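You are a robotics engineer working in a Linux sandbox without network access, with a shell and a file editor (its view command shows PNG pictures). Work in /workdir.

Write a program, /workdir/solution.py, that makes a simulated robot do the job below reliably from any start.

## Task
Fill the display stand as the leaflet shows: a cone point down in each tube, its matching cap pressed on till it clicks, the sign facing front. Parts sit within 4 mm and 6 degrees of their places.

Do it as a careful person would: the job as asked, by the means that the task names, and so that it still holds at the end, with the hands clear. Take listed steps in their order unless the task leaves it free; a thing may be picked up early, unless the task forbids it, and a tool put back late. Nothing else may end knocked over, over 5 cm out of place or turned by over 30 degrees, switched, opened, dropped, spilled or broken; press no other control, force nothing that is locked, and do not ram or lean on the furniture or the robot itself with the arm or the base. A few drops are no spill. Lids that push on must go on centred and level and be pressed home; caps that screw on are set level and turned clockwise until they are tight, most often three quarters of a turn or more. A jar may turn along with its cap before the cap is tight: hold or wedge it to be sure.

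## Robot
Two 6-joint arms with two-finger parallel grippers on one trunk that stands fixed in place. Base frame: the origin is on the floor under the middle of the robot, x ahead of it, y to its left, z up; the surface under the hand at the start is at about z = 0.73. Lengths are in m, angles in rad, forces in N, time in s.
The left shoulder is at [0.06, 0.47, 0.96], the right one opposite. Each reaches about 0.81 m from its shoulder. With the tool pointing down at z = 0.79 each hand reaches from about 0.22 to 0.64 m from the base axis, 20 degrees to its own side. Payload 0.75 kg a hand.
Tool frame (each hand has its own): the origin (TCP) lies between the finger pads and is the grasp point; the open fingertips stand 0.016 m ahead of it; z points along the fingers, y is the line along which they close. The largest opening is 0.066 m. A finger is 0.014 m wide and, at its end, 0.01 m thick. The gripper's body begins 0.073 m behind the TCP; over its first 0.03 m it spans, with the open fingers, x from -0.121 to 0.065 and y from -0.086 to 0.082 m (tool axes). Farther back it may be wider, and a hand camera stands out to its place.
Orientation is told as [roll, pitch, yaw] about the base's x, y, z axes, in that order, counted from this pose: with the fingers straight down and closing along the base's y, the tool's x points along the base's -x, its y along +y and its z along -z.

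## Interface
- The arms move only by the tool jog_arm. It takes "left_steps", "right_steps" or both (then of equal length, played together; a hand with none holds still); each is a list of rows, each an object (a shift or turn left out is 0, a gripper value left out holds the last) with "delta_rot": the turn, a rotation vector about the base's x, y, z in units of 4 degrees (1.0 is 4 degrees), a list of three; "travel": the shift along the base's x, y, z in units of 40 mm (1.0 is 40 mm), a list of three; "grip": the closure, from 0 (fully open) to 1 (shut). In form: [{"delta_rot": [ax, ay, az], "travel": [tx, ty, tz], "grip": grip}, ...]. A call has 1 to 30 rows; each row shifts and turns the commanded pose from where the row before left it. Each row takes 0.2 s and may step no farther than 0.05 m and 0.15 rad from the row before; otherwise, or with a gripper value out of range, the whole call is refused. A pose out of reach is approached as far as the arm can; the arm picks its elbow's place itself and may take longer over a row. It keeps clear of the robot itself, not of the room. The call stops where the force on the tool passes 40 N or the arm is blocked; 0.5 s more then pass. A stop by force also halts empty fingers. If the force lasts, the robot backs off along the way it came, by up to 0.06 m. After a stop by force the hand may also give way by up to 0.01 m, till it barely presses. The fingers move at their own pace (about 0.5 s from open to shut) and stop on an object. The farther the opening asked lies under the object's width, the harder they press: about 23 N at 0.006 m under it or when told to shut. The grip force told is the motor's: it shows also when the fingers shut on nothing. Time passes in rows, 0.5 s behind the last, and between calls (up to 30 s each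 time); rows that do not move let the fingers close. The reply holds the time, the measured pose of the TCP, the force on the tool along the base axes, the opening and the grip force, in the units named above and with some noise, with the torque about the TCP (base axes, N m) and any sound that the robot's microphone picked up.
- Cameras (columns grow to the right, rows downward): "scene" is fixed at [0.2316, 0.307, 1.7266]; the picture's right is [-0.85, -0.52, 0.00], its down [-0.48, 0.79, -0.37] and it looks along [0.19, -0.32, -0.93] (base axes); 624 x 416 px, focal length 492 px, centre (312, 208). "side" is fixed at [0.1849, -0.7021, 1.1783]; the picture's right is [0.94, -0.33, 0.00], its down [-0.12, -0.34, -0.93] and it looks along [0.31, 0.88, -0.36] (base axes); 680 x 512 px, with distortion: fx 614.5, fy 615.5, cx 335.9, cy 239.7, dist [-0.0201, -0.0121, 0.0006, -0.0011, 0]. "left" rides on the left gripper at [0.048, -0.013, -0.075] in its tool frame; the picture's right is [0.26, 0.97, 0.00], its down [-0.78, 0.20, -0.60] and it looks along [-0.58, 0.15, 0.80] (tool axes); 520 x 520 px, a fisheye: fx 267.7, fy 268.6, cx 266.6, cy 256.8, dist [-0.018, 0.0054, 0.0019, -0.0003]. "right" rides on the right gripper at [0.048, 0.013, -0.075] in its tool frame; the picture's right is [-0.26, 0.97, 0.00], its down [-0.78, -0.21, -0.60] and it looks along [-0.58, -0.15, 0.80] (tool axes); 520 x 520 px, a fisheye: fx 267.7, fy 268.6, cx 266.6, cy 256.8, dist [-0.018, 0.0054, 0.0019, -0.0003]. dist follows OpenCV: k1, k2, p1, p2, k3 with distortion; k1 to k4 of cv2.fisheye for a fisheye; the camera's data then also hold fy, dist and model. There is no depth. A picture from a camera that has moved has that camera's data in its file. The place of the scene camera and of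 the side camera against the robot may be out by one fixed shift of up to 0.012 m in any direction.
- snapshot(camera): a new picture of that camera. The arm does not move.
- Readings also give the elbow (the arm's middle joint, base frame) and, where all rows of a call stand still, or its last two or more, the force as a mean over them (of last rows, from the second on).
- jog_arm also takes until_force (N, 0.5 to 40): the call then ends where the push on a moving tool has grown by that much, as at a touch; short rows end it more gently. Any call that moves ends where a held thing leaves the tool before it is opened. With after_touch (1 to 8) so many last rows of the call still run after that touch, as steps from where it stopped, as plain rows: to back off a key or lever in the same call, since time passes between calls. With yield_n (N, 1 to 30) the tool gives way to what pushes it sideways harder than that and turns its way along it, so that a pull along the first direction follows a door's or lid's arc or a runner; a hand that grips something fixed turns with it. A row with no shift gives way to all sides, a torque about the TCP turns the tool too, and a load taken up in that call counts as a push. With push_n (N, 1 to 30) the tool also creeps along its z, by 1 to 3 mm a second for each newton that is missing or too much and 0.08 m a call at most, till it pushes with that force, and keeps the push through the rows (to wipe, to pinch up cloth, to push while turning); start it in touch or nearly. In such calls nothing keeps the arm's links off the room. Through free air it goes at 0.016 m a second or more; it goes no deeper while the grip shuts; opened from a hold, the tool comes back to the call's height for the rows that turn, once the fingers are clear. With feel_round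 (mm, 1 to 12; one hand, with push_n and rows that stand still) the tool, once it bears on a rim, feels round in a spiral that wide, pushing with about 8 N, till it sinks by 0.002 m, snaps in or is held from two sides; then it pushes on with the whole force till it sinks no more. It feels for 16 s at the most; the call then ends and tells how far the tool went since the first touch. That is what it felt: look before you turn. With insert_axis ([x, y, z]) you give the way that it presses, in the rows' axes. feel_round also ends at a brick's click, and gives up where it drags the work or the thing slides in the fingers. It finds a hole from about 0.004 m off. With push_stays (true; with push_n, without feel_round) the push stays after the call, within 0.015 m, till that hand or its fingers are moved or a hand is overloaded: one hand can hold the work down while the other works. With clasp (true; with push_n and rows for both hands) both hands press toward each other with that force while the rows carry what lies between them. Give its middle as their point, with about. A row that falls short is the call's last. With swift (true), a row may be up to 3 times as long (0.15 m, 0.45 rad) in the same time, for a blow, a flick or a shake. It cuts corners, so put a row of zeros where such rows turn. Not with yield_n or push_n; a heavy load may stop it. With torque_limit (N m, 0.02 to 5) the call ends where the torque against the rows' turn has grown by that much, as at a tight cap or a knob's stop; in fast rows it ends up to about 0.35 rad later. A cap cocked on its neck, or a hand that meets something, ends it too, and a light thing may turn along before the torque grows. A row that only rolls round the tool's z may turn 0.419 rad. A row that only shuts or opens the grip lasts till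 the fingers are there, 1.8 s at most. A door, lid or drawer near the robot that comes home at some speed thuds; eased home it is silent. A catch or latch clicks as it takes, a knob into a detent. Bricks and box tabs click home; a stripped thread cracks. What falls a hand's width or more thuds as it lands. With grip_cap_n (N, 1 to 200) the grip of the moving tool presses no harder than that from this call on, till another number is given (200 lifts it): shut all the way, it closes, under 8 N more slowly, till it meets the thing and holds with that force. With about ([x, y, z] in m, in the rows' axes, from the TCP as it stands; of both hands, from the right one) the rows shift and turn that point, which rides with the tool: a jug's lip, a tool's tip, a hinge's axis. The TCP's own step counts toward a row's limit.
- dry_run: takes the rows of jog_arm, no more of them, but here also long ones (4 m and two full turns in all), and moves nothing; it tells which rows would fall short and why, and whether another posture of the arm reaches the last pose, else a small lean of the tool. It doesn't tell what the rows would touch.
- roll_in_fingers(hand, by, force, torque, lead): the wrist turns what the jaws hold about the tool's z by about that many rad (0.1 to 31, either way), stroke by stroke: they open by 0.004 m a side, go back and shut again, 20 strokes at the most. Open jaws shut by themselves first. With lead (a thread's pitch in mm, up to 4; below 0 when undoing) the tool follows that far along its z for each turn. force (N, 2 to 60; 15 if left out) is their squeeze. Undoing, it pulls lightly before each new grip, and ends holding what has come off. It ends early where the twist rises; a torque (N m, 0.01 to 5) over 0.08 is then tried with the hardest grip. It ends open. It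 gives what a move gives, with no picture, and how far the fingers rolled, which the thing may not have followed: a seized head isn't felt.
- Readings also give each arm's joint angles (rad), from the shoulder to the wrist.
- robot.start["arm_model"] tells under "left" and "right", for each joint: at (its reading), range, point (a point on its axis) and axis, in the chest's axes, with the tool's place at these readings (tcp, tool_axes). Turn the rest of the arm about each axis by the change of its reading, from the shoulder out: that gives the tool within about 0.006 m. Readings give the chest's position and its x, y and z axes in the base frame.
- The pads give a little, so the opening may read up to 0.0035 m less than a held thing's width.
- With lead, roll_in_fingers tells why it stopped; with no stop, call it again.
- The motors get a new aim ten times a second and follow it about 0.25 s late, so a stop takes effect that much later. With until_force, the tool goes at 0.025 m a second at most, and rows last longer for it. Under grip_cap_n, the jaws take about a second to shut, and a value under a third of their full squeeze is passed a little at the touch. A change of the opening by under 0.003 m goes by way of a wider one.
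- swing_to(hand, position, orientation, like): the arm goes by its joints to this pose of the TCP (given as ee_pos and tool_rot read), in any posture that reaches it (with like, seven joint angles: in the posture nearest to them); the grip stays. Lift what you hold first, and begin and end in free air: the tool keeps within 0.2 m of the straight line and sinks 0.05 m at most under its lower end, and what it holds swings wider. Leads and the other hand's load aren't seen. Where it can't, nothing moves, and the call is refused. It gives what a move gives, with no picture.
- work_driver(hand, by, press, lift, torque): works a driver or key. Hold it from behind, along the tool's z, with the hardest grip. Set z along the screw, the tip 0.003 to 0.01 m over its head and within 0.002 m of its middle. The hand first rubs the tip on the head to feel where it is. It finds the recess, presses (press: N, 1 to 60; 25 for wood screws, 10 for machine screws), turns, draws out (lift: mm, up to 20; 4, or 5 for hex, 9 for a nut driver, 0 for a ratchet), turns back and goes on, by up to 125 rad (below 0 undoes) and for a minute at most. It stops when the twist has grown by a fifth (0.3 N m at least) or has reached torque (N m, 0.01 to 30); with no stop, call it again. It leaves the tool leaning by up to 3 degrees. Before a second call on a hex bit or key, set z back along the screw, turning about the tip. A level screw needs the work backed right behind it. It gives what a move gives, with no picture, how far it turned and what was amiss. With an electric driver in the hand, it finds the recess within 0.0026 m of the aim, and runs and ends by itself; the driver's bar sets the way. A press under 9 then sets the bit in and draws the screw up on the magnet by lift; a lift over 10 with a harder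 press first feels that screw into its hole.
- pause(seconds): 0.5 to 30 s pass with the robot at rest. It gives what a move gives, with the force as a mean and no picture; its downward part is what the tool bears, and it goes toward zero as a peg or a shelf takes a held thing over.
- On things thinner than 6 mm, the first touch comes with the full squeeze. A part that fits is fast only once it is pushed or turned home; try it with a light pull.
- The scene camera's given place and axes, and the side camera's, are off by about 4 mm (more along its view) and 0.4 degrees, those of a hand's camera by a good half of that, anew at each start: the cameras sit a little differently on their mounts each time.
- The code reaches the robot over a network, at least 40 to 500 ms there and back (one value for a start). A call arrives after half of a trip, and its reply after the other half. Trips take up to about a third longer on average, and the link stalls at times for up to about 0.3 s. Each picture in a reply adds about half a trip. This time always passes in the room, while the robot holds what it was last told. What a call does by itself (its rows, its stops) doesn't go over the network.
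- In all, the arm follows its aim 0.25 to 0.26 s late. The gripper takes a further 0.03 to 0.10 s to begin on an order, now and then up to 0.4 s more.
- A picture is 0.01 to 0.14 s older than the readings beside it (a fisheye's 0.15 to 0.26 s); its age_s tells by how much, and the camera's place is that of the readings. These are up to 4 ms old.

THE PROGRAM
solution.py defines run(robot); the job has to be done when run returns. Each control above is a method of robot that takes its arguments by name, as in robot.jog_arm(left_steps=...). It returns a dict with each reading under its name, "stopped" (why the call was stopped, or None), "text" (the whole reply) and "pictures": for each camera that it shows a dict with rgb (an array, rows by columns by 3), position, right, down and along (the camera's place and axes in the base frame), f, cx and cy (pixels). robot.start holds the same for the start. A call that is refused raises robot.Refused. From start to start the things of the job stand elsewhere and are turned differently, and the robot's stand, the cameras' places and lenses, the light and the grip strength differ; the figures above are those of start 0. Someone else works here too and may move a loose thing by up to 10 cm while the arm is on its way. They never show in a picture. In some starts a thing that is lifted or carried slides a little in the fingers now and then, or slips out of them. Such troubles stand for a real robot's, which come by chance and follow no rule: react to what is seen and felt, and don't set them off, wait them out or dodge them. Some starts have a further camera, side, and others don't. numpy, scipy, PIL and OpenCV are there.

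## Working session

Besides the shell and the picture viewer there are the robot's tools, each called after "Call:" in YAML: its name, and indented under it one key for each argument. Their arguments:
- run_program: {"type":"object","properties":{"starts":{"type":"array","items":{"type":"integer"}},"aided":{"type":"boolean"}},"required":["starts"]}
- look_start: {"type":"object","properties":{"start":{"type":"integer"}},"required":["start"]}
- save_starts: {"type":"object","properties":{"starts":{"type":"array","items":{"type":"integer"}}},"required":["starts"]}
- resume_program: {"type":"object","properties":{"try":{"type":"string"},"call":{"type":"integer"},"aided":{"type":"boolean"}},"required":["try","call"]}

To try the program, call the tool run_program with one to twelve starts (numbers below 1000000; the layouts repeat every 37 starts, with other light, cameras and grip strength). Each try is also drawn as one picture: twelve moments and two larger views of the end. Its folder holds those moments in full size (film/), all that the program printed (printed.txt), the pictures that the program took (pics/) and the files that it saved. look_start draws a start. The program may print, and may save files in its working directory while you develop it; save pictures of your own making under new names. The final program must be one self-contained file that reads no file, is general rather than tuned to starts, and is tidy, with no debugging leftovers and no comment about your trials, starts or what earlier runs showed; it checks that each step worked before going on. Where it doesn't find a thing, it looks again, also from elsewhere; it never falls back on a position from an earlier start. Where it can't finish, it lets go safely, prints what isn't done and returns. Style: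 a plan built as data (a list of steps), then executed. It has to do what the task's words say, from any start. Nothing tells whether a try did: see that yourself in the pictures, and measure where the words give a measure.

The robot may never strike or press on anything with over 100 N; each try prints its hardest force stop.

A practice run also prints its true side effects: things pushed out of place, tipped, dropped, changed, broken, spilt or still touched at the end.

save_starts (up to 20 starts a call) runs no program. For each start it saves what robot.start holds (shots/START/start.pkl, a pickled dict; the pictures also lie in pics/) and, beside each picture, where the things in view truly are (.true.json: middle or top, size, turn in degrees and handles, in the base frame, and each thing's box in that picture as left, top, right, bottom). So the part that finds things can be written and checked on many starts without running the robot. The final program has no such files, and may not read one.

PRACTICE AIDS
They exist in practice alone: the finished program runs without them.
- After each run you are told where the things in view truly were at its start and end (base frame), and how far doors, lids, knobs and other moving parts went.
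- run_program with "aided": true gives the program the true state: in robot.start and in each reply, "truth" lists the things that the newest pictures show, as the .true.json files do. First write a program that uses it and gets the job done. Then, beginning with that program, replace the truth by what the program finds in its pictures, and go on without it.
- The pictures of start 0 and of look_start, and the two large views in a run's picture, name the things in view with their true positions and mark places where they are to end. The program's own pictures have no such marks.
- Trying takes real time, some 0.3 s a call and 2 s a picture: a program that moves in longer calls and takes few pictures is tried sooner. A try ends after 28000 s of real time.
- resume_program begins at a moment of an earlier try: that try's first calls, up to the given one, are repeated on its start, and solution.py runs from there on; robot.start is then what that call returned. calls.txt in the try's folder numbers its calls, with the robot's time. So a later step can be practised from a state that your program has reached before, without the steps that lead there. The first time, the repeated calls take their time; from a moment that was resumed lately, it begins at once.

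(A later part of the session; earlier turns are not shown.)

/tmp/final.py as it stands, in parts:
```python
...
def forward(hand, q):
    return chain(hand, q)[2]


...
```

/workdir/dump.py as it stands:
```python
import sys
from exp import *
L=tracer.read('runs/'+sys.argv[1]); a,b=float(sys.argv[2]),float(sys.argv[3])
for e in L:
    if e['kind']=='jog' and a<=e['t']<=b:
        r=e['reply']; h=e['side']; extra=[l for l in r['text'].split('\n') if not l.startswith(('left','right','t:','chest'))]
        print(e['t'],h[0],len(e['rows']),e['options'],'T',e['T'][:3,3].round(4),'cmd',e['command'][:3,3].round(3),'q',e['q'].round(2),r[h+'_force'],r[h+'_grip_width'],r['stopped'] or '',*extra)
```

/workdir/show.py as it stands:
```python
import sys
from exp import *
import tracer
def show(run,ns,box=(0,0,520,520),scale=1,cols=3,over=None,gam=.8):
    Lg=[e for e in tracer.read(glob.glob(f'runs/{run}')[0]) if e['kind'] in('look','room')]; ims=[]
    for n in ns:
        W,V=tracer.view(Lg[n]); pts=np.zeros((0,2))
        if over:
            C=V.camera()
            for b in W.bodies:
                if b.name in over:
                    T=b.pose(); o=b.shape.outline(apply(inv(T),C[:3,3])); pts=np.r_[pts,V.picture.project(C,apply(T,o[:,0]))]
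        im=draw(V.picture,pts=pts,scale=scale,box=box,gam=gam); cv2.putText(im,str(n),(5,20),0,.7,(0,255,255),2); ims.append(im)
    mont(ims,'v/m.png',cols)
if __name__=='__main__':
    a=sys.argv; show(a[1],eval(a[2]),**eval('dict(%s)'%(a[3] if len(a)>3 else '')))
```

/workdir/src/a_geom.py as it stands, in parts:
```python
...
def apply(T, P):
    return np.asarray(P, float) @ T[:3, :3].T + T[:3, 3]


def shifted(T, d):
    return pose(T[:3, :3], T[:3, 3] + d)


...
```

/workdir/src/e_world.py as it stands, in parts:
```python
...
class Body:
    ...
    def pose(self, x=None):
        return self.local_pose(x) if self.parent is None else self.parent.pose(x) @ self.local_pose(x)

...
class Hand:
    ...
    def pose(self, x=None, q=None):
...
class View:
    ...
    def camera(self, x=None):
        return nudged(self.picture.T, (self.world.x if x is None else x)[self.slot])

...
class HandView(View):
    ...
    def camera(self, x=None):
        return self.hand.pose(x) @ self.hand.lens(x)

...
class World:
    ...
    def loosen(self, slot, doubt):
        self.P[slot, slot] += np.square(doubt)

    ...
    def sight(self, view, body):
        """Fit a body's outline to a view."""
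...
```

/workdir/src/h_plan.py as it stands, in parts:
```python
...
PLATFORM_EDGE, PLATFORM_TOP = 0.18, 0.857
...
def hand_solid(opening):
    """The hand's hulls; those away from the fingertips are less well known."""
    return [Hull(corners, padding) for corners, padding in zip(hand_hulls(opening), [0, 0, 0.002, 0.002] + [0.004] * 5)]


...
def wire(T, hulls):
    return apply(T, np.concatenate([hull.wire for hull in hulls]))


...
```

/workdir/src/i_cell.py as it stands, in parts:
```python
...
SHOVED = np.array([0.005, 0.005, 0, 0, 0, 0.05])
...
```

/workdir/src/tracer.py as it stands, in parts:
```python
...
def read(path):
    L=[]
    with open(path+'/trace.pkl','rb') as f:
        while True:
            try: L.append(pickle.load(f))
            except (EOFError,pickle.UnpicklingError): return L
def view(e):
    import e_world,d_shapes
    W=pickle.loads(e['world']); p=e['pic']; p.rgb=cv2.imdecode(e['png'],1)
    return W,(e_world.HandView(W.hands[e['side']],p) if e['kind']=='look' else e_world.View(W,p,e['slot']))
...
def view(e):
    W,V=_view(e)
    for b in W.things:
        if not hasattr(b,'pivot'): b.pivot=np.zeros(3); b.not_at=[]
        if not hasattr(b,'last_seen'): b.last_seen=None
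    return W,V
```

```bash
cd /workdir; python show.py '020*118' "[21,22,23]" "over=['tube rack']"; cp v/m.png v/m1.png; python show.py '020*147' "[62,63]" "over=['stand']"; sed -n 150,166p runs/020_start118/log.txt; python dump.py 020_start118 672 700 | cut -c1-220
```

```text
    tube rack 0.70(0.85)/98 s0.8 x -10.3 -7.4 -0.0 0.0 0.0 -27.6
    tube 0.97(0.97)/38 s0.3 x -0.4 0.0 -1.5 0.4 -13.5 0.0
seen [ 0.3  0.3 12.8] (t148)
   move l t150 miss -0.0 0.1 0.6 T w17.8
down [0.3 0.2 0.6] (t150)
   jaws 32.6 F 0.0
   move l t153 miss -0.3 -0.2 -0.1 w32.6
  look 21 left
    stand 1.00(1.00)/233 s1.7 x -7.6 -3.9 0.0 0.0 -0.0 10.4
    tube 0.90(0.95)/52 s0.8 x -0.1 -0.2 -0.2 1.4 0.4 -0.0
== stand a tube in hole 6 (t153)
fetch tube cost 0.02 left tilt 10 at [  0.   0. 103.] (t153)
   move l t158 miss -1.4 -2.8 0.2 w32.6
  look 22 left
    tube rack 0.73(0.67)/153 s1.1 x -10.6 -7.8 -0.0 0.0 0.0 -27.6
    tube rack 0.75(0.66)/165 s0.8 x -11.2 -7.8 -0.0 0.0 0.0 -28.2
    find tube rack 0.48*0.65/163 at [0.456 0.296]
673.5 l 30 {} T [0.1928 0.2489 0.9159] cmd [0.192 0.242 0.919] q [-0.79 -0.01  0.59 -0.35  1.28  2.44] [6.9, -8.2, -0.7] 0.0382 
674.5 l 2 {} T [0.1891 0.2529 0.9154] cmd [0.192 0.242 0.919] q [-0.79 -0.03  0.61 -0.35  1.27  2.47] [8.9, -7.5, -1.2] 0.0382 
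676.4 l 9 {} T [0.1872 0.252  0.854 ] cmd [0.189 0.246 0.777] q [-0.8   0.12  0.69 -0.38  1.07  2.56] [2.9, -0.6, 5.0] 0.0382 
678.2 l 6 {} T [0.1828 0.2538 0.9076] cmd [0.191 0.238 0.921] q [-0.81 -0.    0.62 -0.35  1.26  2.48] [-0.8, -0.2, -7.5] 0.0382 
680.8 l 2 {} T [0.1817 0.2539 0.9126] cmd [0.187 0.239 0.921] q [-0.81 -0.02  0.62 -0.35  1.28  2.47] [0.6, 0.9, -6.9] 0.0382 
682.4 l 4 {} T [0.1877 0.2515 0.9135] cmd [0.195 0.238 0.915] q [-0.81 -0.02  0.61 -0.34  1.26  2.47] [-4.4, 4.0, -1.5] 0.0382 
684.2 l 9 {} T [0.1889 0.2527 0.8509] cmd [0.191 0.246 0.777] q [-0.8   0.13  0.69 -0.37  1.05  2.54] [0.5, -1.7, 5.0] 0.0382 
686.1 l 6 {} T [0.1851 0.2552 0.9076] cmd [0.193 0.238 0.921] q [-0.8  -0.    0.62 -0.34  1.26  2.46] [-0.6, 0.2, -7.7] 0.0382 
688.4 l 2 {} T [0.1851 0.2552 0.9124] cmd [0.189 0.241 0.921] q [-0.81 -0.01  0.61 -0.34  1.28  2.46] [0.0, 0.0, -8.5] 0.0382 
689.8 l 3 {} T [0.189  0.2521 0.9124] cmd [0.195 0.237 0.92 ] q [-0.8  -0.02  0.61 -0.34  1.26  2.47] [0.2, -0.6, -5.2] 0.0382 
691.6 l 9 {} T [0.1891 0.2529 0.8518] cmd [0.191 0.246 0.777] q [-0.8   0.12  0.69 -0.36  1.05  2.54] [2.4, -1.1, 5.0] 0.0382 
693.5 l 6 {} T [0.1861 0.2554 0.907 ] cmd [0.193 0.238 0.921] q [-0.8  -0.    0.62 -0.34  1.26  2.47] [0.3, 0.9, -7.4] 0.0382 
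695.9 l 2 {} T [0.186  0.2558 0.9126] cmd [0.19  0.241 0.921] q [-0.8  -0.01  0.61 -0.34  1.28  2.46] [0.5, 0.7, -7.1] 0.0382 
697.2 l 3 {} T [0.1884 0.2521 0.9129] cmd [0.194 0.236 0.92 ] q [-0.8  -0.02  0.61 -0.34  1.26  2.47] [0.1, 1.1, -5.4] 0.0382 
700.0 l 9 {} T [0.1898 0.2539 0.7811] cmd [0.191 0.246 0.777] q [-0.79  0.34  0.72 -0.43  0.83  2.65] [2.5, -0.8, 5.5] 0.0382 
```

View /workdir/v/m1.png

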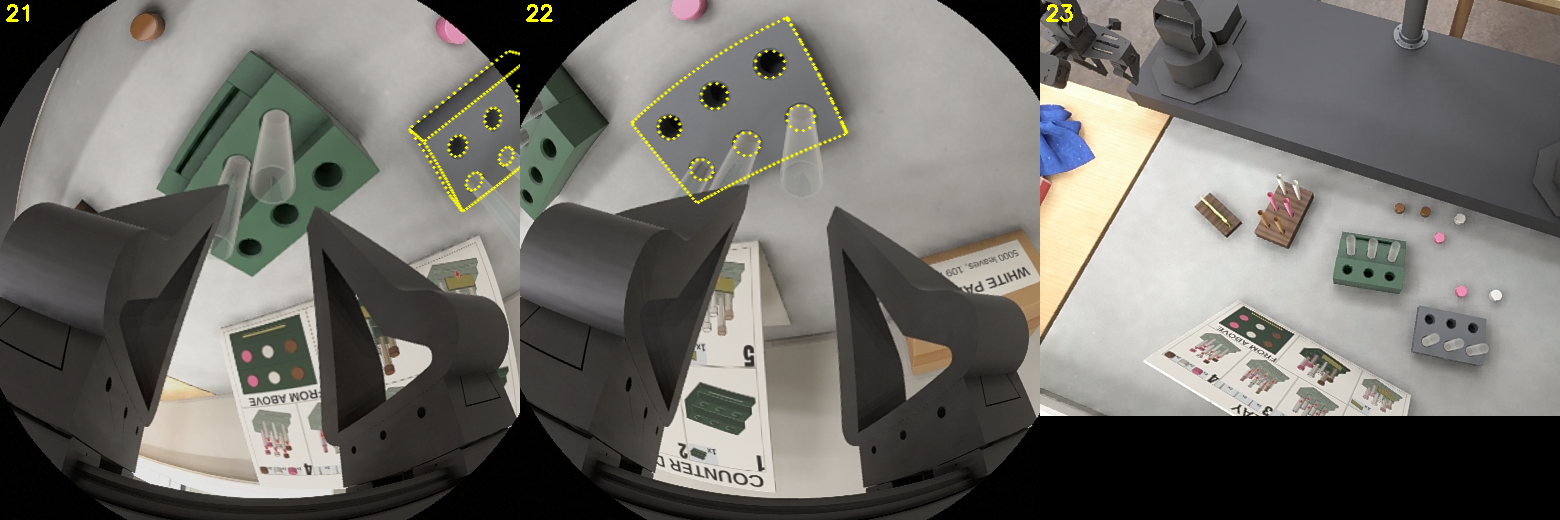

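View /workdir/v/m.png

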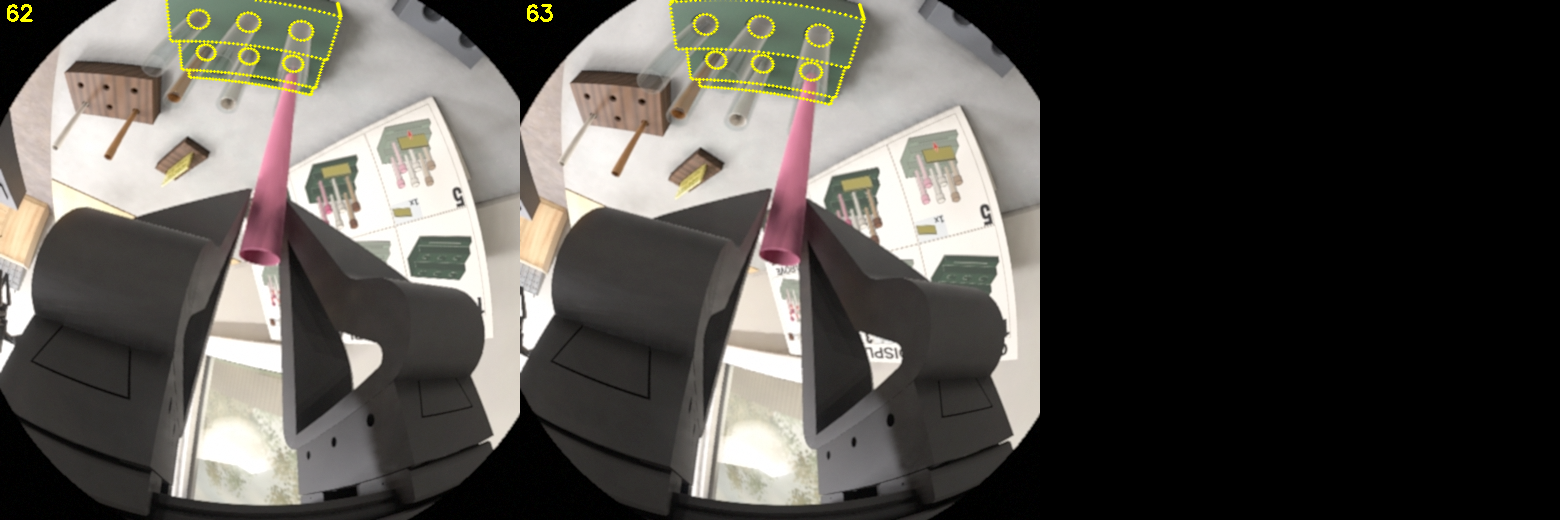

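```bash
cd /workdir; cat exp.py | head -30; cat > t59.py <<'E'
from exp import *
import tracer,builtins,pickle
builtins.trace=lambda *a,**k:None
from i_cell import SHOVED
def job(run):
    rng=np.random.default_rng(0); out=[]
    L=[e for e in tracer.read(run) if e['kind']=='look'][6::3]
    for e in L:
        W,V=tracer.view(e); eye=V.camera()[:3,3]
        bl=[b for b in W.bodies if b.name in('stand','tube rack','cone rack','sign holder')]
        b=min(bl,key=lambda b:np.linalg.norm(b.foot-W.hands[e['side']].pose()[:3,3]))
        if np.linalg.norm(b.foot-eye)>.35: continue
        s=W.sight(V,b)
        if len(s.hits)<40: continue
        row=[s.share,s.contour_share,s.surprise,len(s.hits)]
        d=rng.uniform(.01,.1); a=rng.uniform(0,6.28)
        b.local=shifted(b.local,[d*np.cos(a),d*np.sin(a),0])
        s=W.sight(V,b); row+=[d,s.share,s.contour_share,s.surprise,len(s.hits)]
        W.loosen(b.slot,SHOVED); h=W.hands[e['side']]; W.loosen(h.stray,4*h.stray_doubt)
        s=W.sight(V,b); row+=[s.share,s.contour_share,s.surprise,len(s.hits),np.linalg.norm(b.pose(s.x)[:3,3]-b.pose()[:3,3]+[d*np.cos(a),d*np.sin(a),0])]
        out.append((run[-3:],e['n'],b.name,row))
    return out
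if __name__=='__main__':
    from multiprocessing import Pool
    R=sum(Pool(2).map(job,sorted(glob.glob('runs/020*'))),[]); pickle.dump(R,open('/tmp/t59.pkl','wb'))
    A=np.array([r[3] for r in R]); print(len(A))
    print('true share',np.percentile(A[:,0],[0,1,2,5,10,50]).round(2),'contour',np.percentile(A[:,1],[0,1,2,5,10,50]).round(2))
    m=A[:,8]>=40; print('moved share',np.percentile(A[m,5],[50,90,95,98,99,100]).round(2),'contour',np.percentile(A[m,6],[50,90,95,98,99,100]).round(2))
    m=(A[:,12]>=20)&(A[:,13]>.004)&(A[:,11]<5); print('loosened wrong',m.sum(),np.percentile(A[m,9],[50,90,95,98,99,100]).round(2),'contour',np.percentile(A[m,10],[50,90,95,98,99,100]).round(2))
    for r in R:
        a=r[3]
        if a[1]<.72 or (a[6]>.55 and a[8]>=40) or (a[10]>.55 and a[13]>.004): print(r[:3],np.round(a,3))
E
time python t59.py
```

```text
import sys; sys.path.insert(0,'/workdir'); sys.path.insert(0,'/workdir/src')
from dev import *
import tracer
from h_plan import *
from truth import truth
def layout(robot):
    T=robot.start['truth']; T=T['things'] if isinstance(T,dict) else T
    c=[t for t in T if 'sign' in t['name']][0]['centre']
    return min(range(37),key=lambda s:np.linalg.norm(np.array([t for t in truth(s) if 'sign' in t['name']][0]['centre'])-c))
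def mk(W,name,shape,parent,local,doubt,colour=None):
    b=Body(W,name,shape,colour); b.put(parent,local,doubt); return b
FREE=np.array([.01,.01,0,0,0,.05])
def build(W,s):
    T=truth(s); B={}
    for name,key,shape in (('stand','stand',STAND),('tube rack','tube',TUBE_RACK),('cone rack','cone',CONE_RACK),('holder','sign',SIGN_HOLDER)):
        t=[t for t in T if key in t['name']]; B[name]=mk(W,name,shape,None,flat_pose(*np.mean([u['centre'][:2] for u in t],0),np.radians(t[0]['yaw']),TABLE),FREE*.3)
    B['tubes']=[mk(W,'tube',TUBE,B['tube rack'],pose(None,p),[.0004,.0004,1e-5,.006,.006,1e-5]) for p in TUBE_RACK.seats]
    B['cones']=[mk(W,'cone',CONE,B['cone rack'],pose(None,p),[.0004,.0004,1e-5,.01,.01,1e-5]) for p in CONE_RACK.seats]
    B['sign']=mk(W,'sign',SIGN,B['holder'],pose(None,SIGN_HOLDER.seats[0]),[.001,.0004,1e-5,.01,1e-5,.005])
    B['caps']=[mk(W,'cap',CAP,None,flat_pose(*t['centre'][:2],0,TABLE),[.003,.003,1e-5,1e-5,1e-5,1e-5],t['name']) for t in T if 'cap' in t['name']]
    return B
363
true share [0.38 0.66 0.72 0.78 0.82 0.94] contour [0.26 0.66 0.78 0.83 0.88 0.96]
moved share [0.15 0.37 0.43 0.51 0.54 0.74] contour [0.14 0.33 0.45 0.56 0.6  0.81]
loosened wrong 317 [0.31 0.6  0.7  0.91 0.95 0.98] contour [0.29 0.66 0.8  0.9  0.94 0.98]
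('118', 22, 'tube rack') [  0.725   0.672   1.084 153.      0.083   0.107   0.108   1.284 140.      0.206   0.203   1.814 141.      0.084]
('118', 111, 'stand') [  0.98    0.99    0.393 102.      0.051   0.107   0.22    0.856 121.      0.408   0.651   1.112 142.      0.053]
('121', 55, 'cone rack') [ 0.987  0.994  1.478 79.     0.022  0.088  0.091  1.838 57.     0.948  0.947  3.671 77.     0.006]
('121', 64, 'stand') [ 0.824  0.839  0.399 74.     0.094  0.     0.     0.081 15.     0.8    0.764  1.24  15.     0.095]
('121', 82, 'stand') [  0.913   0.957   1.118 138.      0.081   0.097   0.08    1.053 113.      0.367   0.589   1.9   166.      0.075]
('123', 40, 'stand') [  0.95    0.975   1.286 141.      0.07    0.382   0.478   1.1   144.      0.529   0.573   2.71  138.      0.071]
('123', 43, 'stand') [  0.974   0.987   0.46  151.      0.065   0.5     0.25    2.453  42.      0.905   0.835   4.043  42.      0.061]
('123', 46, 'cone rack') [ 1.     1.     4.98  46.     0.1    0.     0.     2.004 23.     0.63   0.63   1.989 27.     0.092]
('123', 55, 'stand') [ 0.958  0.979  0.601 96.     0.072  0.52   0.51   1.57  50.     0.608  0.616  0.999 51.     0.07 ]
('123', 58, 'cone rack') [ 1.     1.     0.676 74.     0.022  0.078  0.068  1.439 77.     0.87   0.839  4.026 77.     0.004]
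('123', 67, 'stand') [ 0.987  0.994  1.419 79.     0.094  0.5    0.5    1.287 16.     0.565  0.555  2.052 23.     0.096]
('123', 85, 'stand') [  0.903   0.951   1.7   134.      0.018   0.161   0.115   1.346 155.      0.606   0.717   3.021 203.      0.004]
('123', 106, 'stand') [  0.939   0.97    0.974 132.      0.018   0.18    0.13    0.541 139.      0.969   0.984   3.143 129.      0.005]
('123', 109, 'stand') [  0.907   0.954   1.277 194.      0.037   0.166   0.111   1.766 175.      0.497   0.662   3.844 187.      0.028]
('124', 10, 'stand') [  0.972   0.947   0.868 141.      0.014   0.411   0.627   3.204 175.      0.938   0.943   2.473 146.      0.003]
('124', 46, 'stand') [  0.915   0.957   1.928 117.      0.065   0.381   0.19    1.187  42.      0.929   0.914   2.7    42.      0.064]
('124', 61, 'cone rack') [ 0.988  0.985  1.708 82.     0.072  0.132  0.137  0.628 38.     0.698  0.673  3.231 43.     0.068]
('124', 79, 'stand') [ 1.     1.     1.538 49.     0.094  0.     0.     0.     0.     0.75   0.75   0.113  4.     0.095]
('124', 82, 'stand') [ 1.     1.     0.851 71.     0.061  0.75   0.792  3.252 36.     0.833  0.917  2.467 54.     0.053]
('124', 85, 'stand') [  0.963   0.938   0.568 109.      0.063   0.739   0.814   2.638  46.      0.745   0.855   2.011  51.      0.057]
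('124', 120, 'stand') [  0.94    0.952   0.807 151.      0.031   0.192   0.271   3.001 167.      0.551   0.577   2.369 187.      0.022]
('124', 132, 'stand') [  0.848   0.924   1.079 112.      0.018   0.093   0.15    1.45   86.      0.62    0.677   2.101 121.      0.016]
('125', 55, 'stand') [ 1.     1.     1.898 42.     0.072  0.589  0.62   5.08  56.     0.603  0.563  1.747 68.     0.07 ]
('125', 61, 'stand') [  0.896   0.948   2.493 125.      0.022   0.379   0.218   3.607  87.      0.811   0.87    1.996  90.      0.019]
('125', 73, 'stand') [ 0.96   0.98   0.698 50.     0.054  0.453  0.457  2.274 64.     0.569  0.72   2.945 72.     0.049]
('125', 109, 'tube rack') [ 0.927  0.919  1.077 41.     0.031  0.029  0.015  0.111 34.     0.698  0.72   3.207 43.     0.022]
('125', 115, 'sign holder') [ 1.     1.     2.594 62.     0.018  0.034  0.035  0.466 58.     0.985  0.984  3.163 65.     0.004]
('125', 124, 'stand') [ 0.947  0.974  2.024 95.     0.037  0.321  0.177  1.291 81.     0.671  0.699  1.817 85.     0.035]
('129', 10, 'stand') [  0.906   0.939   0.875 245.      0.014   0.461   0.598   8.281 254.      0.901   0.936   2.437 243.      0.004]
('129', 31, 'tube rack') [  0.847   0.781   0.699 170.      0.088   0.3     0.278   5.388  70.      0.518   0.631   1.573  56.      0.095]
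('129', 34, 'stand') [  0.911   0.937   0.687 168.      0.037   0.178   0.289   1.002 157.      0.637   0.623   2.982 168.      0.044]
('129', 40, 'stand') [  0.871   0.935   1.921 139.      0.013   0.209   0.226   4.355 153.      0.61    0.629   3.011 172.      0.006]
('129', 58, 'stand') [  0.973   0.986   1.295 182.      0.022   0.417   0.301   5.666 199.      0.718   0.847   3.72  220.      0.006]
('129', 79, 'tube rack') [  0.948   0.962   1.587 155.      0.03    0.07    0.063   1.377 171.      0.942   0.958   5.272 155.      0.007]
('129', 115, 'sign holder') [ 1.     1.     1.563 69.     0.028  0.408  0.274  1.104 71.     0.701  0.663  1.87  67.     0.03 ]
('131', 61, 'cone rack') [ 1.     1.     1.07  65.     0.022  0.338  0.339  3.452 68.     0.938  0.926  3.894 65.     0.005]
('131', 70, 'stand') [  0.981   0.991   0.398  53.      0.057   0.088   0.151   0.793  91.      0.574   0.591   2.677 101.      0.051]
('131', 82, 'stand') [  0.939   0.969   0.564 131.      0.063   0.268   0.256   2.763 127.      0.573   0.707   1.232 124.      0.067]
('131', 94, 'stand') [  0.972   0.986   1.696 141.      0.03    0.543   0.583   0.868 138.      0.469   0.54    1.586 177.      0.037]
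('131', 97, 'stand') [  0.91    0.955   0.578 122.      0.018   0.25    0.292   4.487 108.      0.648   0.814   3.346 165.      0.004]
('131', 138, 'stand') [  0.83    0.915   0.518 188.      0.018   0.435   0.557   4.553 184.      0.688   0.797   3.202 205.      0.004]
('145', 37, 'stand') [  0.907   0.945   1.14  182.      0.013   0.519   0.57    6.73  187.      0.837   0.902   2.322 196.      0.003]
('145', 43, 'stand') [  0.938   0.969   3.779 128.      0.065   0.115   0.104   0.695  78.      0.578   0.676   3.637 116.      0.052]
('145', 52, 'stand') [ 0.983  0.992  0.327 59.     0.072  0.     0.     0.224 33.     0.456  0.561  1.876 57.     0.08 ]
('145', 55, 'cone rack') [  0.969   0.984   1.217 128.      0.022   0.188   0.14    4.468 128.      0.496   0.566   2.614 129.      0.011]
('145', 70, 'stand') [ 0.989  0.983  0.524 94.     0.063  0.417  0.404  0.456 24.     0.667  0.683  1.436 48.     0.059]
('145', 76, 'stand') [  0.988   0.994   1.15   81.      0.03    0.163   0.148   1.788  92.      0.543   0.639   2.412 129.      0.038]
('145', 94, 'stand') [  0.932   0.966   0.901 117.      0.051   0.538   0.559   0.577  26.      0.548   0.624   0.519  31.      0.05 ]
('145', 106, 'stand') [  0.872   0.936   0.991 164.      0.018   0.074   0.054   1.309 149.      0.598   0.766   3.237 184.      0.004]
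('145', 109, 'tube rack') [  0.859   0.9     0.924  99.      0.037   0.181   0.187   2.191 144.      0.572   0.608   4.505 152.      0.042]
('145', 119, 'sign holder') [ 0.681  0.579  1.909 69.     0.067  0.569  0.462  3.094 72.     0.597  0.476  1.744 72.     0.06 ]
('147', 43, 'stand') [ 0.763  0.881  0.591 59.     0.065  0.467  0.662  1.667 15.     0.8    0.789  0.838 10.     0.068]
('147', 52, 'stand') [ 0.897  0.949  0.546 68.     0.072  0.135  0.142  1.701 52.     0.427  0.551  1.902 75.     0.064]
('147', 75, 'stand') [ 0.387  0.421  4.348 75.     0.063  0.488  0.596  2.511 43.     0.481  0.672  1.604 54.     0.062]
('147', 81, 'stand') [ 0.939  0.97   0.452 99.     0.03   0.329  0.504  0.448 76.     0.675  0.758  1.312 80.     0.034]
('147', 84, 'tube rack') [ 0.948  0.974  0.716 77.     0.018  0.342  0.278  0.637 79.     0.948  0.974  3.153 77.     0.004]
('147', 93, 'stand') [  0.857   0.929   0.815 133.      0.04    0.177   0.22    1.319 147.      0.491   0.565   2.241 173.      0.039]
('147', 111, 'stand') [ 0.984  0.992  0.61  62.     0.028  0.059  0.05   0.796 51.     0.694  0.847  4.731 85.     0.007]
('148', 31, 'stand') [ 0.979  0.989  1.092 95.     0.088  0.1    0.117  0.726 20.     0.562  0.627  1.519 16.     0.086]
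('148', 34, 'stand') [  0.962   0.96    0.488 156.      0.037   0.148   0.192   1.802  81.      0.45    0.646   3.654 120.      0.03 ]
('148', 37, 'stand') [  0.381   0.262   2.928 113.      0.013   0.105   0.126   2.911 124.      0.833   0.902   3.623 138.      0.003]
('148', 61, 'cone rack') [  0.99    0.995   2.611 103.      0.022   0.066   0.054   1.263 106.      0.906   0.883   4.14  106.      0.004]
('148', 82, 'stand') [  0.512   0.644   4.326 162.      0.03    0.061   0.043   0.272 181.      0.297   0.294   4.799 236.      0.038]
('148', 85, 'stand') [  0.986   0.958   0.915 138.      0.018   0.325   0.229   3.462 163.      0.741   0.805   3.031 197.      0.004]
('148', 118, 'sign holder') [ 0.95   0.946  2.3   80.     0.043  0.119  0.105  0.319 67.     0.75   0.739  2.645 56.     0.041]
real	1m21.418s
user	2m18.725s
sys	0m4.381s
```

```bash
cd /workdir; cat > t60.py <<'E'
from exp import *
import tracer
from h_plan import *
for run in sorted(glob.glob('runs/01[6-9]*')+glob.glob('runs/020*')):
  try: L=tracer.read(run)
  except Exception as ex: continue
  for i,e in enumerate(L):
    if e['kind']=='move' and 'q' in e:
        T=forward(e['side'],e['q']); 
        if T[0,3]<.25 and T[2,3]<.875 and T[2,3]>.76:
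            E=wire(T,hand_solid(round(e['opening'],3))); c=np.maximum(E[:,0]-PLATFORM_EDGE,E[:,2]-PLATFORM_TOP)
            goal=shifted(T,-e['miss'][:3]); E2=wire(goal,hand_solid(round(e['opening'],3))); c2=np.maximum(E2[:,0]-PLATFORM_EDGE,E2[:,2]-PLATFORM_TOP)
            if c2.min()<.015: print(run[5:],e['t'],e['side'],T[:3,3].round(3),'z',T[:3,2].round(2),'y',T[:3,1].round(2),'miss',(e['miss'][:3]*1000).round(),'clear %.4f goal %.4f'%(c.min(),c2.min()),apply(inv(T),E[np.argmin(c)]).round(3))
E
python t60.py | tail -40
```

```text
019_start108 742.7 left [0.206 0.209 0.779] z [-0.39 -0.12 -0.91] y [ 0.3  -0.96 -0.  ] miss [-1.  2. -1.] clear 0.0073 goal 0.0078 [-0.024 -0.045 -0.04 ]
020_start118 603.9 left [0.214 0.104 0.78 ] z [-0.37 -0.21 -0.91] y [ 0.44 -0.9   0.03] miss [-1.  1.  0.] clear 0.0088 goal 0.0096 [-0.024 -0.045 -0.04 ]
020_start118 676.4 left [0.19  0.244 0.852] z [-0.41 -0.04 -0.91] y [ 0.03 -1.    0.03] miss [-2. -2. 73.] clear 0.0021 goal 0.0041 [-0.001 -0.021  0.016]
020_start118 684.2 left [0.192 0.245 0.848] z [-0.4  -0.04 -0.92] y [ 0.03 -1.    0.03] miss [-0. -1. 70.] clear 0.0039 goal 0.0042 [-0.001 -0.021  0.016]
020_start118 691.6 left [0.192 0.245 0.849] z [-0.4  -0.03 -0.92] y [ 0.03 -1.    0.03] miss [-0. -1. 71.] clear 0.0042 goal 0.0043 [-0.001 -0.021  0.016]
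020_start118 700.0 left [0.193 0.248 0.778] z [-0.39 -0.03 -0.92] y [ 0.04 -1.    0.02] miss [ 1.  1. -1.] clear 0.0051 goal 0.0039 [-0.024 -0.045 -0.04 ]
020_start118 744.8 left [0.204 0.165 0.779] z [-0.38 -0.12 -0.92] y [ 0.25 -0.97  0.03] miss [ 2.  1. -0.] clear 0.0072 goal 0.0050 [-0.024 -0.045 -0.04 ]
020_start121 86.2 right [0.235 0.056 0.777] z [-0.26  0.19 -0.95] y [-0.58 -0.81  0.  ] miss [-1. -1. -1.] clear 0.0065 goal 0.0070 [-0.023  0.085 -0.074]
020_start129 682.8 left [0.21  0.17  0.783] z [-0.49 -0.19 -0.85] y [ 0.39 -0.92 -0.01] miss [ 1. -1.  0.] clear 0.0129 goal 0.0120 [-0.024 -0.045 -0.04 ]
020_start145 640.5 left [0.206 0.204 0.782] z [-0.39 -0.11 -0.91] y [ 0.28 -0.96 -0.01] miss [-0. -1.  2.] clear 0.0084 goal 0.0087 [-0.024 -0.045 -0.04 ]
```

```bash
cd /workdir; sed -n '/== stand the sign/,$p' runs/020_start145/log.txt | grep -v "rack\|holder" | cut -c1-150 | head -90; echo; sed -n '/== stand the sign/,$p' runs/020_start148/log.txt | grep -v "rack\|holder" | cut -c1-150
```

```text
== stand the sign in its slot (t789)
fetch sign cost 4.29 right tilt 15 at [38.  0. 36.] (t789)
   move r t802 miss -0.9 2.6 1.3 w65.8
   move r t808 miss -0.8 -1.8 -1.6 w20.5
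  look 120 right
    sign 0.96(0.98)/105 s1.2 x -0.1 0.3 0.2 -5.4 3.1 -0.0
   move r t811 miss -0.7 0.8 0.7 w20.5
  look 121 right
    sign 0.96(0.95)/104 s0.6 x 0.1 0.3 0.1 -8.6 -1.4 0.0
   move r t814 miss -1.0 1.0 0.1 w20.5
   move r t815 miss 0.6 -0.7 -0.2 w20.5
   jaws 1.8 F 26.5
   move r t820 miss -0.9 -0.5 -1.0 w1.8
   move r t824 miss -0.4 -0.6 -0.8 w1.8
  look 122 right
    stand 0.84(0.92)/191 s1.7 x -3.4 -14.2 0.0 0.0 -0.0 -6.5
    sign 0.86(0.90)/29 s1.5 x 0.8 -0.1 -0.6 2.4 -31.8 -0.0
   move r t828 miss -0.0 0.6 -0.1 w1.8
  look 123 right
    stand 0.89(0.94)/109 s1.1 x -3.2 -14.1 0.0 0.0 -0.0 -6.2
    sign 0.97(0.98)/29 s0.4 x 0.8 -0.1 -0.5 3.1 -33.1 -0.0
   move r t831 miss -0.8 1.0 2.5 T w1.8
sign entered [-1.   1.4  2.6] mouth 4.9 inside 0.0 aside [-0.8  0.4 -0. ] slant 0.0 (t831)
   move r t832 miss -0.7 0.3 -1.6 w1.8
  look 124 right
    stand 0.88(0.94)/106 s2.9 x -3.2 -14.0 0.0 0.0 -0.0 -5.2
    sign 1.00(1.00)/29 s0.2 x 0.9 -0.1 -0.4 3.2 -34.2 -0.0
   move r t836 miss -1.5 0.3 2.6 T w1.8
sign entered [-1.6  0.4  2.6] mouth 4.9 inside 0.0 aside [-1.6  0.9 -0. ] slant 0.0 (t836)
   move r t838 miss 0.5 -0.9 -1.5 w1.8
  look 125 right
    stand 0.70(0.85)/105 s2.4 x -3.2 -13.9 0.0 0.0 -0.0 -4.9
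    sign 1.00(1.00)/29 s0.1 x 0.9 -0.1 -0.3 3.2 -34.5 -0.0
   move r t841 miss 1.1 3.3 6.2 T w1.8
sign entered [1.4 4.1 6.9] mouth 4.9 inside 0.0 aside [-1.7 -1.1  0. ] slant 0.0 (t841)
   move r t842 miss 0.5 0.2 0.3 w1.8
  look 126 right
    stand 0.68(0.84)/112 s3.1 x -3.1 -13.9 0.0 0.0 -0.0 -4.9
    sign 0.97(0.98)/29 s0.2 x 0.9 -0.2 -0.3 3.7 -35.1 -0.0
   move r t846 miss 0.8 3.5 6.9 T w1.8
sign entered [0.9 4.1 7.3] mouth 4.9 inside 0.0 aside [ 0.2  2.  -0. ] slant 0.0 (t846)
   move r t847 miss 0.5 -0.3 -1.2 w1.8
  look 127 right
    stand 0.73(0.87)/105 s1.5 x -3.0 -13.9 0.0 0.0 -0.0 -4.2
    sign 1.00(1.00)/29 s0.1 x 0.9 -0.2 -0.2 3.8 -35.3 -0.0
   move r t850 miss 0.6 2.6 6.6 T w1.8
sign entered [0.9 3.  7.1] mouth 4.9 inside 0.0 aside [ 0.1 -0.1  0. ] slant 0.0 (t850)
   move r t852 miss -0.4 0.2 -0.4 w1.8
  look 128 right
    stand 0.75(0.87)/106 s1.7 x -3.0 -13.8 0.0 0.0 -0.0 -3.5
    sign 1.00(1.00)/29 s0.1 x 1.0 -0.2 -0.2 3.9 -35.3 -0.0
   move r t855 miss -1.5 1.5 4.8 T w1.8
sign entered [-1.7  1.9  4.9] mouth 4.9 inside 0.0 aside [-2.6 -2.7  0. ] slant 0.0 (t855)
   move r t857 miss 0.9 -0.8 0.5 w1.8
  look 129 right
    stand 0.80(0.90)/112 s1.4 x -3.0 -13.8 0.0 0.0 -0.0 -3.1
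    sign 0.97(0.98)/29 s0.1 x 1.0 -0.2 -0.1 3.9 -35.4 -0.0
   move r t861 miss 0.8 4.5 6.9 T w1.8
sign entered [1.  5.4 7.5] mouth 4.9 inside 0.0 aside [ 1.1  3.5 -0. ] slant 0.0 (t861)
TROUBLE the sign catches on the rim (t861)
   move r t863 miss -0.9 0.5 -0.4 w1.8
fetch sign cost 2.68 right tilt 17 at [38.  0. 36.] (t863)
   move r t865 miss 0.4 1.6 0.0 w1.8
  look 130 right
    stand 0.84(0.92)/190 s2.1 x -2.9 -13.8 0.0 0.0 -0.0 -2.2
    sign 0.79(0.76)/29 s0.3 x 1.0 -0.2 -0.2 4.3 -35.0 -0.0
    SLID [ 0. -0.  2.  4. -2. -1.] sign 0.91(0.91)/32 s0.2 x -0.0 -0.0 -0.1 1.5 1.1 -0.0
   move r t869 miss 0.6 -0.3 1.3 w1.8
  look 131 right
    stand 0.93(0.94)/107 s2.3 x -2.8 -13.7 0.0 0.0 -0.0 -1.1
    sign 0.97(0.98)/32 s1.3 x -0.1 0.0 0.1 1.2 7.0 -0.0
   move r t872 miss -0.8 1.4 2.1 T w1.8
sign entered [-0.8  1.6  2.3] mouth 4.9 inside 0.0 aside [-0.7  0.4 -0. ] slant 0.0 (t872)
   jaws 9.8 F 0.3
   move r t877 miss 0.3 0.2 -0.9 w9.8
   jaws 11.8 F 0.1
   move r t881 miss -0.0 0.4 0.2 w11.8
   move r t884 miss 1.3 -0.7 -0.8 w11.8
   move r t886 miss 1.3 -1.1 0.5 w65.5
  look 132 right
    stand 0.89(0.95)/191 s1.4 x -2.8 -14.1 0.0 0.0 -0.0 6.7
    sign in slot 1.00(1.00)/105 s0.9 x -0.4 0.3 0.1 -8.5 -1.0 0.1
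sign error [-0.4  0.3  0.1 -8.5 -1.   0.1] (t886)
== set down what is still held (t886)
== take the hands clear (t886)
   move r t894 miss 0.4 0.5 0.5 w65.5

== stand the sign in its slot (t761)
fetch sign cost 5.76 right tilt 35 at [38.  0. 36.] > left tilt 20 at [-38.   0.  36.] (t761)
   move r t777 miss -1.6 1.1 -0.6 w21.0
  look 117 right
    sign 0.83(0.79)/105 s1.8 x 0.0 0.4 0.1 -15.4 7.2 -0.0
   move r t780 miss 1.5 -1.4 0.3 w21.0
  look 118 right
    sign 0.93(0.92)/104 s0.5 x 0.0 0.5 0.2 -13.6 7.2 -0.0
   move r t783 miss -1.2 1.2 0.6 w21.0
   move r t784 miss 0.0 -0.1 0.4 w21.0
   jaws 1.9 F 26.2
   move r t789 miss -1.5 1.9 -1.4 w1.9
  look 119 right
    sign 0.77(0.82)/35 s0.2 x -0.1 -0.0 0.1 0.4 1.3 -0.0
   move r t794 miss -1.7 0.7 -0.7 w1.9
  look 120 right
    sign 0.61(0.71)/36 s0.8 x 0.2 0.0 0.1 -2.0 5.3 -0.0
   move l t802 miss 0.5 -0.2 -1.2 w66.1
  look 121 left
    sign 0.73(0.83)/97 s2.4 x 0.4 -0.1 0.8 0.8 -9.3 -0.0
   move l t806 miss 0.6 0.3 1.2 w19.7
  look 122 left
    sign 0.73(0.85)/82 s2.2 x 0.2 -0.1 0.6 3.4 -10.5 -0.0
    SLID [ -5.   0.  -1.   1. -81.  -1.] sign 0.77(0.86)/97 s1.5 x -0.0 -0.1 -0.0 0.3 -1.2 -0.0
   move l t809 miss -2.8 1.0 -0.1 w19.7
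   jaws 2.0 F 26.3
   jaws 20.0 F 0.0
   move r t814 miss -0.7 0.3 -1.4 w20.0
   move r t818 miss 0.8 -0.1 1.7 w20.0
   move l t824 miss -0.5 0.6 -0.2 w2.0
  look 123 left
    stand 0.83(0.91)/109 s1.7 x 4.6 5.6 0.0 0.0 -0.0 -39.0
    sign 0.69(0.72)/78 s1.5 x 0.2 0.3 -1.0 4.5 -12.4 -0.0
    SLID [ 3. -0.  6.  8. 68.  3.] sign 0.96(0.98)/81 s0.6 x 0.0 -0.1 -0.5 1.5 -5.0 -0.0
   move l t826 miss 0.8 -0.3 -1.5 w2.0
   move l t828 miss 0.0 -1.4 -0.9 w2.0
  look 124 left
    stand 0.90(0.95)/126 s1.1 x 4.5 5.7 0.0 0.0 -0.0 -39.1
    sign 0.93(0.96)/81 s0.5 x 0.2 -0.1 -0.9 2.0 -6.7 -0.0
    SLID [ 1.  0.  3.  3. 10.  1.] sign 0.98(0.99)/81 s0.5 x 0.2 -0.1 -0.3 1.0 0.5 -0.0
   move l t831 miss 0.4 0.6 1.9 w2.0
  look 125 left
    stand 0.91(0.96)/91 s1.5 x 4.5 5.6 0.0 0.0 -0.0 -39.4
    sign 0.94(0.97)/82 s1.4 x 0.1 0.0 -0.2 -1.4 0.8 -0.0
   move l t834 miss 2.9 -0.3 3.0 T w2.0
sign entered [ 3.2 -0.5  2.9] mouth 5.8 inside 0.0 aside [-0.2  1.3 -0. ] slant 0.0 (t834)
   jaws 7.7 F 0.1
   move l t837 miss -0.9 -0.4 -1.2 w7.7
   jaws 11.9 F 0.0
   move l t841 miss -0.1 0.4 -0.7 w11.9
   move l t843 miss 0.4 -1.0 1.1 w11.9
   move l t847 miss 0.2 0.2 0.6 w65.7
  look 126 left
    stand 0.83(0.91)/182 s0.5 x 4.4 5.9 0.0 0.0 -0.0 -41.1
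    sign in slot 0.97(0.98)/97 s2.7 x -4.3 -0.4 0.2 6.0 -0.3 9.1
sign error [ -6.4  -0.4   5.6   6.5 109.7   8.8] (t847)
   move l t860 miss 1.7 0.4 -1.0 w14.5
  look 127 left
    stand 0.92(0.92)/158 s1.5 x 4.2 5.8 0.0 0.0 -0.0 -40.4
   move l t863 miss -0.2 1.5 -1.7 w14.5
  look 128 left
    stand 0.87(0.81)/86 s1.4 x 4.2 5.7 0.0 0.0 -0.0 -41.0
   move l t865 miss 0.1 -0.1 1.4 T w14.5
   jaws 2.3 F 25.8
   move l t869 miss 2.9 2.2 1.9 T w3.9
   jaws 7.7 F 0.0
   move l t872 miss -1.0 0.6 1.9 w7.7
   jaws 12.3 F 0.1
   move l t876 miss 1.7 0.5 -0.1 w12.3
   move l t878 miss -0.7 -0.2 0.2 w12.3
   move l t882 miss -2.5 1.5 -0.6 w66.2
  look 129 left
    stand 0.60(0.57)/172 s2.7 x 4.4 6.7 0.0 0.0 -0.0 -56.9
    stand 0.90(0.95)/179 s1.0 x 4.8 9.4 0.0 0.0 -0.0 -61.5
    sign in slot 0.98(0.99)/104 s1.9 x -3.6 0.2 0.2 30.7 0.8 5.3
sign error [ -5.8   0.7   5.6 181.  110.5   3.7] (t882)
   move l t894 miss 2.5 -0.8 -1.0 w14.9
  look 130 left
    stand 0.90(0.95)/158 s1.3 x 3.8 11.0 0.0 0.0 -0.0 -64.5
   move l t897 miss -0.3 -2.0 1.3 w14.9
  look 131 left
    stand 0.76(0.69)/92 s0.9 x 4.0 10.8 0.0 0.0 -0.0 -64.6
    stand 0.82(0.83)/95 s1.2 x 4.5 10.8 0.0 0.0 -0.0 -69.7
   move l t900 miss -1.3 0.5 -1.0 T w14.9
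   jaws 2.0 F 26.0
   move l t904 miss 2.4 2.4 -0.1 T w4.6
   jaws 6.8 F 5.1
   move l t907 miss -0.5 -0.1 0.7 w9.2
   jaws 12.5 F 0.0
   move l t911 miss 1.7 0.1 -0.4 w12.5
   move l t914 miss -1.0 0.4 -0.1 w12.5
   move l t918 miss -1.4 0.3 0.8 w66.1
  look 132 left
    stand 0.90(0.93)/172 s0.9 x 5.0 11.8 0.0 0.0 -0.0 -71.2
    sign in slot 0.99(0.99)/96 s0.9 x -2.0 -0.0 0.3 -2.5 0.5 0.1
sign error [ -4.2  -0.    5.5  -2.4 110.5   0.2] (t918)
   move l t929 miss 2.1 -1.3 0.2 w14.9
  look 133 left
    stand 0.92(0.90)/156 s1.4 x 4.5 11.9 0.0 0.0 -0.0 -71.0
   move l t932 miss -1.4 1.0 0.5 w14.9
  look 134 left
    stand 0.84(0.82)/94 s1.2 x 4.7 11.7 0.0 0.0 -0.0 -71.5
   move l t935 miss -0.2 0.8 -0.7 T w14.9
   jaws 5.6 F 3.8
   move l t938 miss 2.1 3.3 -1.8 T w5.3
   jaws 8.7 F 0.0
   move l t941 miss -1.3 0.3 -0.2 w8.7
   jaws 11.6 F 0.0
   move l t946 miss 0.7 0.4 -1.0 w11.6
   move l t948 miss -0.6 -0.1 -1.0 w11.6
   move l t952 miss -1.5 -0.3 0.4 w66.0
  look 135 left
    stand 0.89(0.94)/171 s0.6 x 4.9 11.8 0.0 0.0 -0.0 -70.6
    sign in slot 0.99(0.99)/96 s0.5 x -0.3 0.1 0.2 -1.5 1.1 -1.0
sign error [-2.500e+00  1.000e-01  5.100e+00 -1.600e+00  1.111e+02 -9.000e-01] (t952)
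   move l t963 miss 1.3 -0.2 -0.4 w13.7
  look 136 left
    stand 0.95(0.93)/153 s1.7 x 4.7 12.0 0.0 0.0 -0.0 -70.5
   move l t966 miss 0.4 0.7 1.1 w14.7
  look 137 left
    stand 0.86(0.83)/90 s1.4 x 4.7 11.8 0.0 0.0 -0.0 -71.0
   move l t969 miss 0.0 -0.9 0.4 T w14.7
   jaws 6.6 F 4.0
   move l t972 miss 2.2 1.9 -0.8 T w6.0
   jaws 8.2 F 0.1
   move l t975 miss -0.9 0.5 -1.2 w8.2
   jaws 12.2 F 0.0
   move l t979 miss 0.9 -0.4 -1.0 w12.2
TROUBLE the sign won't stand upright (t979)
   move l t981 miss 1.2 -0.6 -0.5 w12.2
   move l t985 miss -1.1 1.3 1.5 w66.1
  look 138 left
    stand 0.82(0.91)/184 s1.1 x 5.3 11.8 0.0 0.0 -0.0 -71.2
    sign in slot 0.97(0.97)/101 s0.8 x -0.0 0.0 0.3 4.4 2.4 -1.3
sign error [-0.   0.   0.3  4.4  2.4 -1.3] (t985)
== set down what is still held (t985)
== take the hands clear (t985)
   move l t991 miss 0.9 -0.1 2.1 w66.1
```

```bash
cd /workdir; for r in runs/019* runs/020*; do echo -n "${r#runs/} "; grep -h "^fetch sign\|^sign entered\|^sign error" $r/log.txt | sed 's/ inside.*aside/ as/; s/slant.*//; s/(t[0-9]*)//; s/sign //; s/  */ /g' | head -8 | tr '\n' '|' | cut -c1-420; echo; done
```

```text
019_start100 fetch cost 3.74 right tilt 10 at [38. 0. 36.] |entered [0.7 1.3 1.2] mouth 4.9 as [-0.9 0.5 -0. ] |

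019_start101 fetch cost 3.33 right tilt 40 at [38. 0. 36.] |entered [1.6 4. 9.8] mouth 7.7 as [-0.1 0.2 -0. ] |entered [-0.4 0.1 1.7] mouth 7.7 as [-0.8 0.9 -0. ] |

019_start102 fetch cost 3.70 right tilt 25 at [38. 0. 36.] |entered [-0.7 -0. 1.2] mouth 5.8 as [-0.3 0.2 0. ] |

019_start103 fetch cost 3.30 right tilt 0 at [38. 0. 36.] |entered [0.1 1.1 1.1] mouth 5.8 as [-0.9 0.1 0. ] |

019_start104 fetch cost 3.25 right tilt 5 at [38. 0. 36.] |entered [0.2 2.8 4. ] mouth 4.9 as [-1. 0.5 -0. ] |entered [-0.2 -0.2 0.1] mouth 4.9 as [-1.8 1. -0. ] |

019_start105 
019_start106 fetch cost 3.76 right tilt 50 at [-38. 0. 36.] |entered [-0.7 -1.4 -0.4] mouth 9.5 as [0. 0. 0.] |

019_start107 
019_start108 fetch cost 4.14 right tilt 15 at [38. 0. 36.] |entered [1.2 1.7 1.7] mouth 5.8 as [-0.6 0.4 -0. ] |

019_start109 
019_start110 fetch cost 7.10 right tilt 15 at [-38. 0. 36.] > left tilt 70 at [38. 0. 36.] > right tilt 25 at [-38. 0. 36.] |entered [2. 2.9 5.9] mouth 5.8 as [ 0.3 -0.4 0. ] |entered [3.5 3.1 6.4] mouth 5.8 as [ 0.9 -1.2 0. ] |entered [4. 2.5 6.3] mouth 5.8 as [ 1.7 0.6 -0. ] |entered [0.9 1.8 4.8] mouth 5.8 as [-1.2 -1.4 0. ] |entered [0.8 0. 1.1] mouth 5.8 as [-0.3 0.4 -0. ] |

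019_start111 fetch cost 5.96 right tilt 55 at [38. 0. 36.] > left tilt 0 at [-38. 0. 36.] |entered [ 1.2 -0.7 2.8] mouth 5.8 as [-0.2 1.4 0. ] |

020_start118 fetch cost 3.11 right tilt 0 at [38. 0. 36.] |entered [-0.9 1.7 1.5] mouth 5.8 as [-1. -0.2 0. ] |error [ -0.7 0. 0.5 -10.2 1.9 2.3] |

020_start121 
020_start123 fetch cost 3.49 right tilt 25 at [38. 0. 36.] |entered [ 0.4 -0.1 0.7] mouth 5.8 as [-0.4 -0. 0. ] |error [ 0.2 0.1 0.3 -5.3 5.8 1.2] |

020_start124 fetch cost 5.88 right tilt 15 at [-38. 0. 36.] > left tilt 70 at [38. 0. 36.] |entered [ 2.1 -0.8 6.8] mouth 9.5 as [-0. 0.3 0. ] |entered [ 2.1 -1.3 6.8] mouth 9.5 as [-0. 1.3 0. ] |entered [ 0.9 -0.1 1.4] mouth 9.5 as [-1.8 0.3 0. ] |error [-0.5 0. 0.1 -7.1 0.4 -1.5] |

020_start125 fetch cost 6.76 right tilt 0 at [-38. 0. 36.] > left tilt 55 at [38. 0. 36.] > right tilt 40 at [-38. 0. 36.] |entered [2.2 1.5 5.8] mouth 7.7 as [ 0.1 -0.1 0. ] |entered [1.5 0.5 2.5] mouth 7.7 as [ 0.8 -0.7 0. ] |error [ 0.6 0.2 0. 0. 0.2 -2.3] |

020_start129 fetch cost 7.84 right tilt 10 at [ 0. 0. 36.] |entered [0.5 0.1 1.5] mouth 4.9 as [-0.2 -1.2 0. ] |error [ -0.3 -0. 0.3 -14.6 -3.9 -1.5] |

020_start131 fetch cost 7.46 right tilt 15 at [-38. 0. 36.] > left tilt 70 at [38. 0. 36.] > right tilt 25 at [-38. 0. 36.] |entered [-1.3 0.2 1.2] mouth 5.8 as [ 0.3 -0.3 0. ] |error [-0.000e+00 7.000e-01 0.000e+00 1.491e+02 -1.000e-01 -9.000e-01] |error [-0.000e+00 6.000e-01 1.000e-01 1.499e+02 -3.000e+00 -1.200e+00] |error [ 0.3 -0.6 0.1 75.6 -2. 3.6] |error [ -0.3 -0.9 0.1 56.2 -10.5 2.7] |

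020_start132 
020_start134 
020_start145 fetch cost 4.29 right tilt 15 at [38. 0. 36.] |entered [-1. 1.4 2.6] mouth 4.9 as [-0.8 0.4 -0. ] |entered [-1.6 0.4 2.6] mouth 4.9 as [-1.6 0.9 -0. ] |entered [1.4 4.1 6.9] mouth 4.9 as [-1.7 -1.1 0. ] |entered [0.9 4.1 7.3] mouth 4.9 as [ 0.2 2. -0. ] |entered [0.9 3. 7.1] mouth 4.9 as [ 0.1 -0.1 0. ] |entered [-1.7 1.9 4.9] mouth 4.9 as [-2.6 -2.7 0. ] |entered [1. 5.4 7.5] mouth 4.9 as [ 1.1 3.5 -0. ] |

020_start147 fetch cost 7.17 right tilt 15 at [-38. 0. 36.] > left tilt 70 at [38. 0. 36.] > right tilt 25 at [-38. 0. 36.] |entered [-0.3 0.8 1.1] mouth 5.8 as [ 0.3 -0.4 0. ] |error [ -0.6 0.2 -0. -14.8 0.1 1.9] |

020_start148 fetch cost 5.76 right tilt 35 at [38. 0. 36.] > left tilt 20 at [-38. 0. 36.] |entered [ 3.2 -0.5 2.9] mouth 5.8 as [-0.2 1.3 -0. ] |error [ -6.4 -0.4 5.6 6.5 109.7 8.8] |error [ -5.8 0.7 5.6 181. 110.5 3.7] |error [ -4.2 -0. 5.5 -2.4 110.5 0.2] |error [-2.500e+00 1.000e-01 5.100e+00 -1.600e+00 1.111e+02 -9.000e-01] |error [-0. 0. 0.3 4.4 2.4 -1.3] |
```

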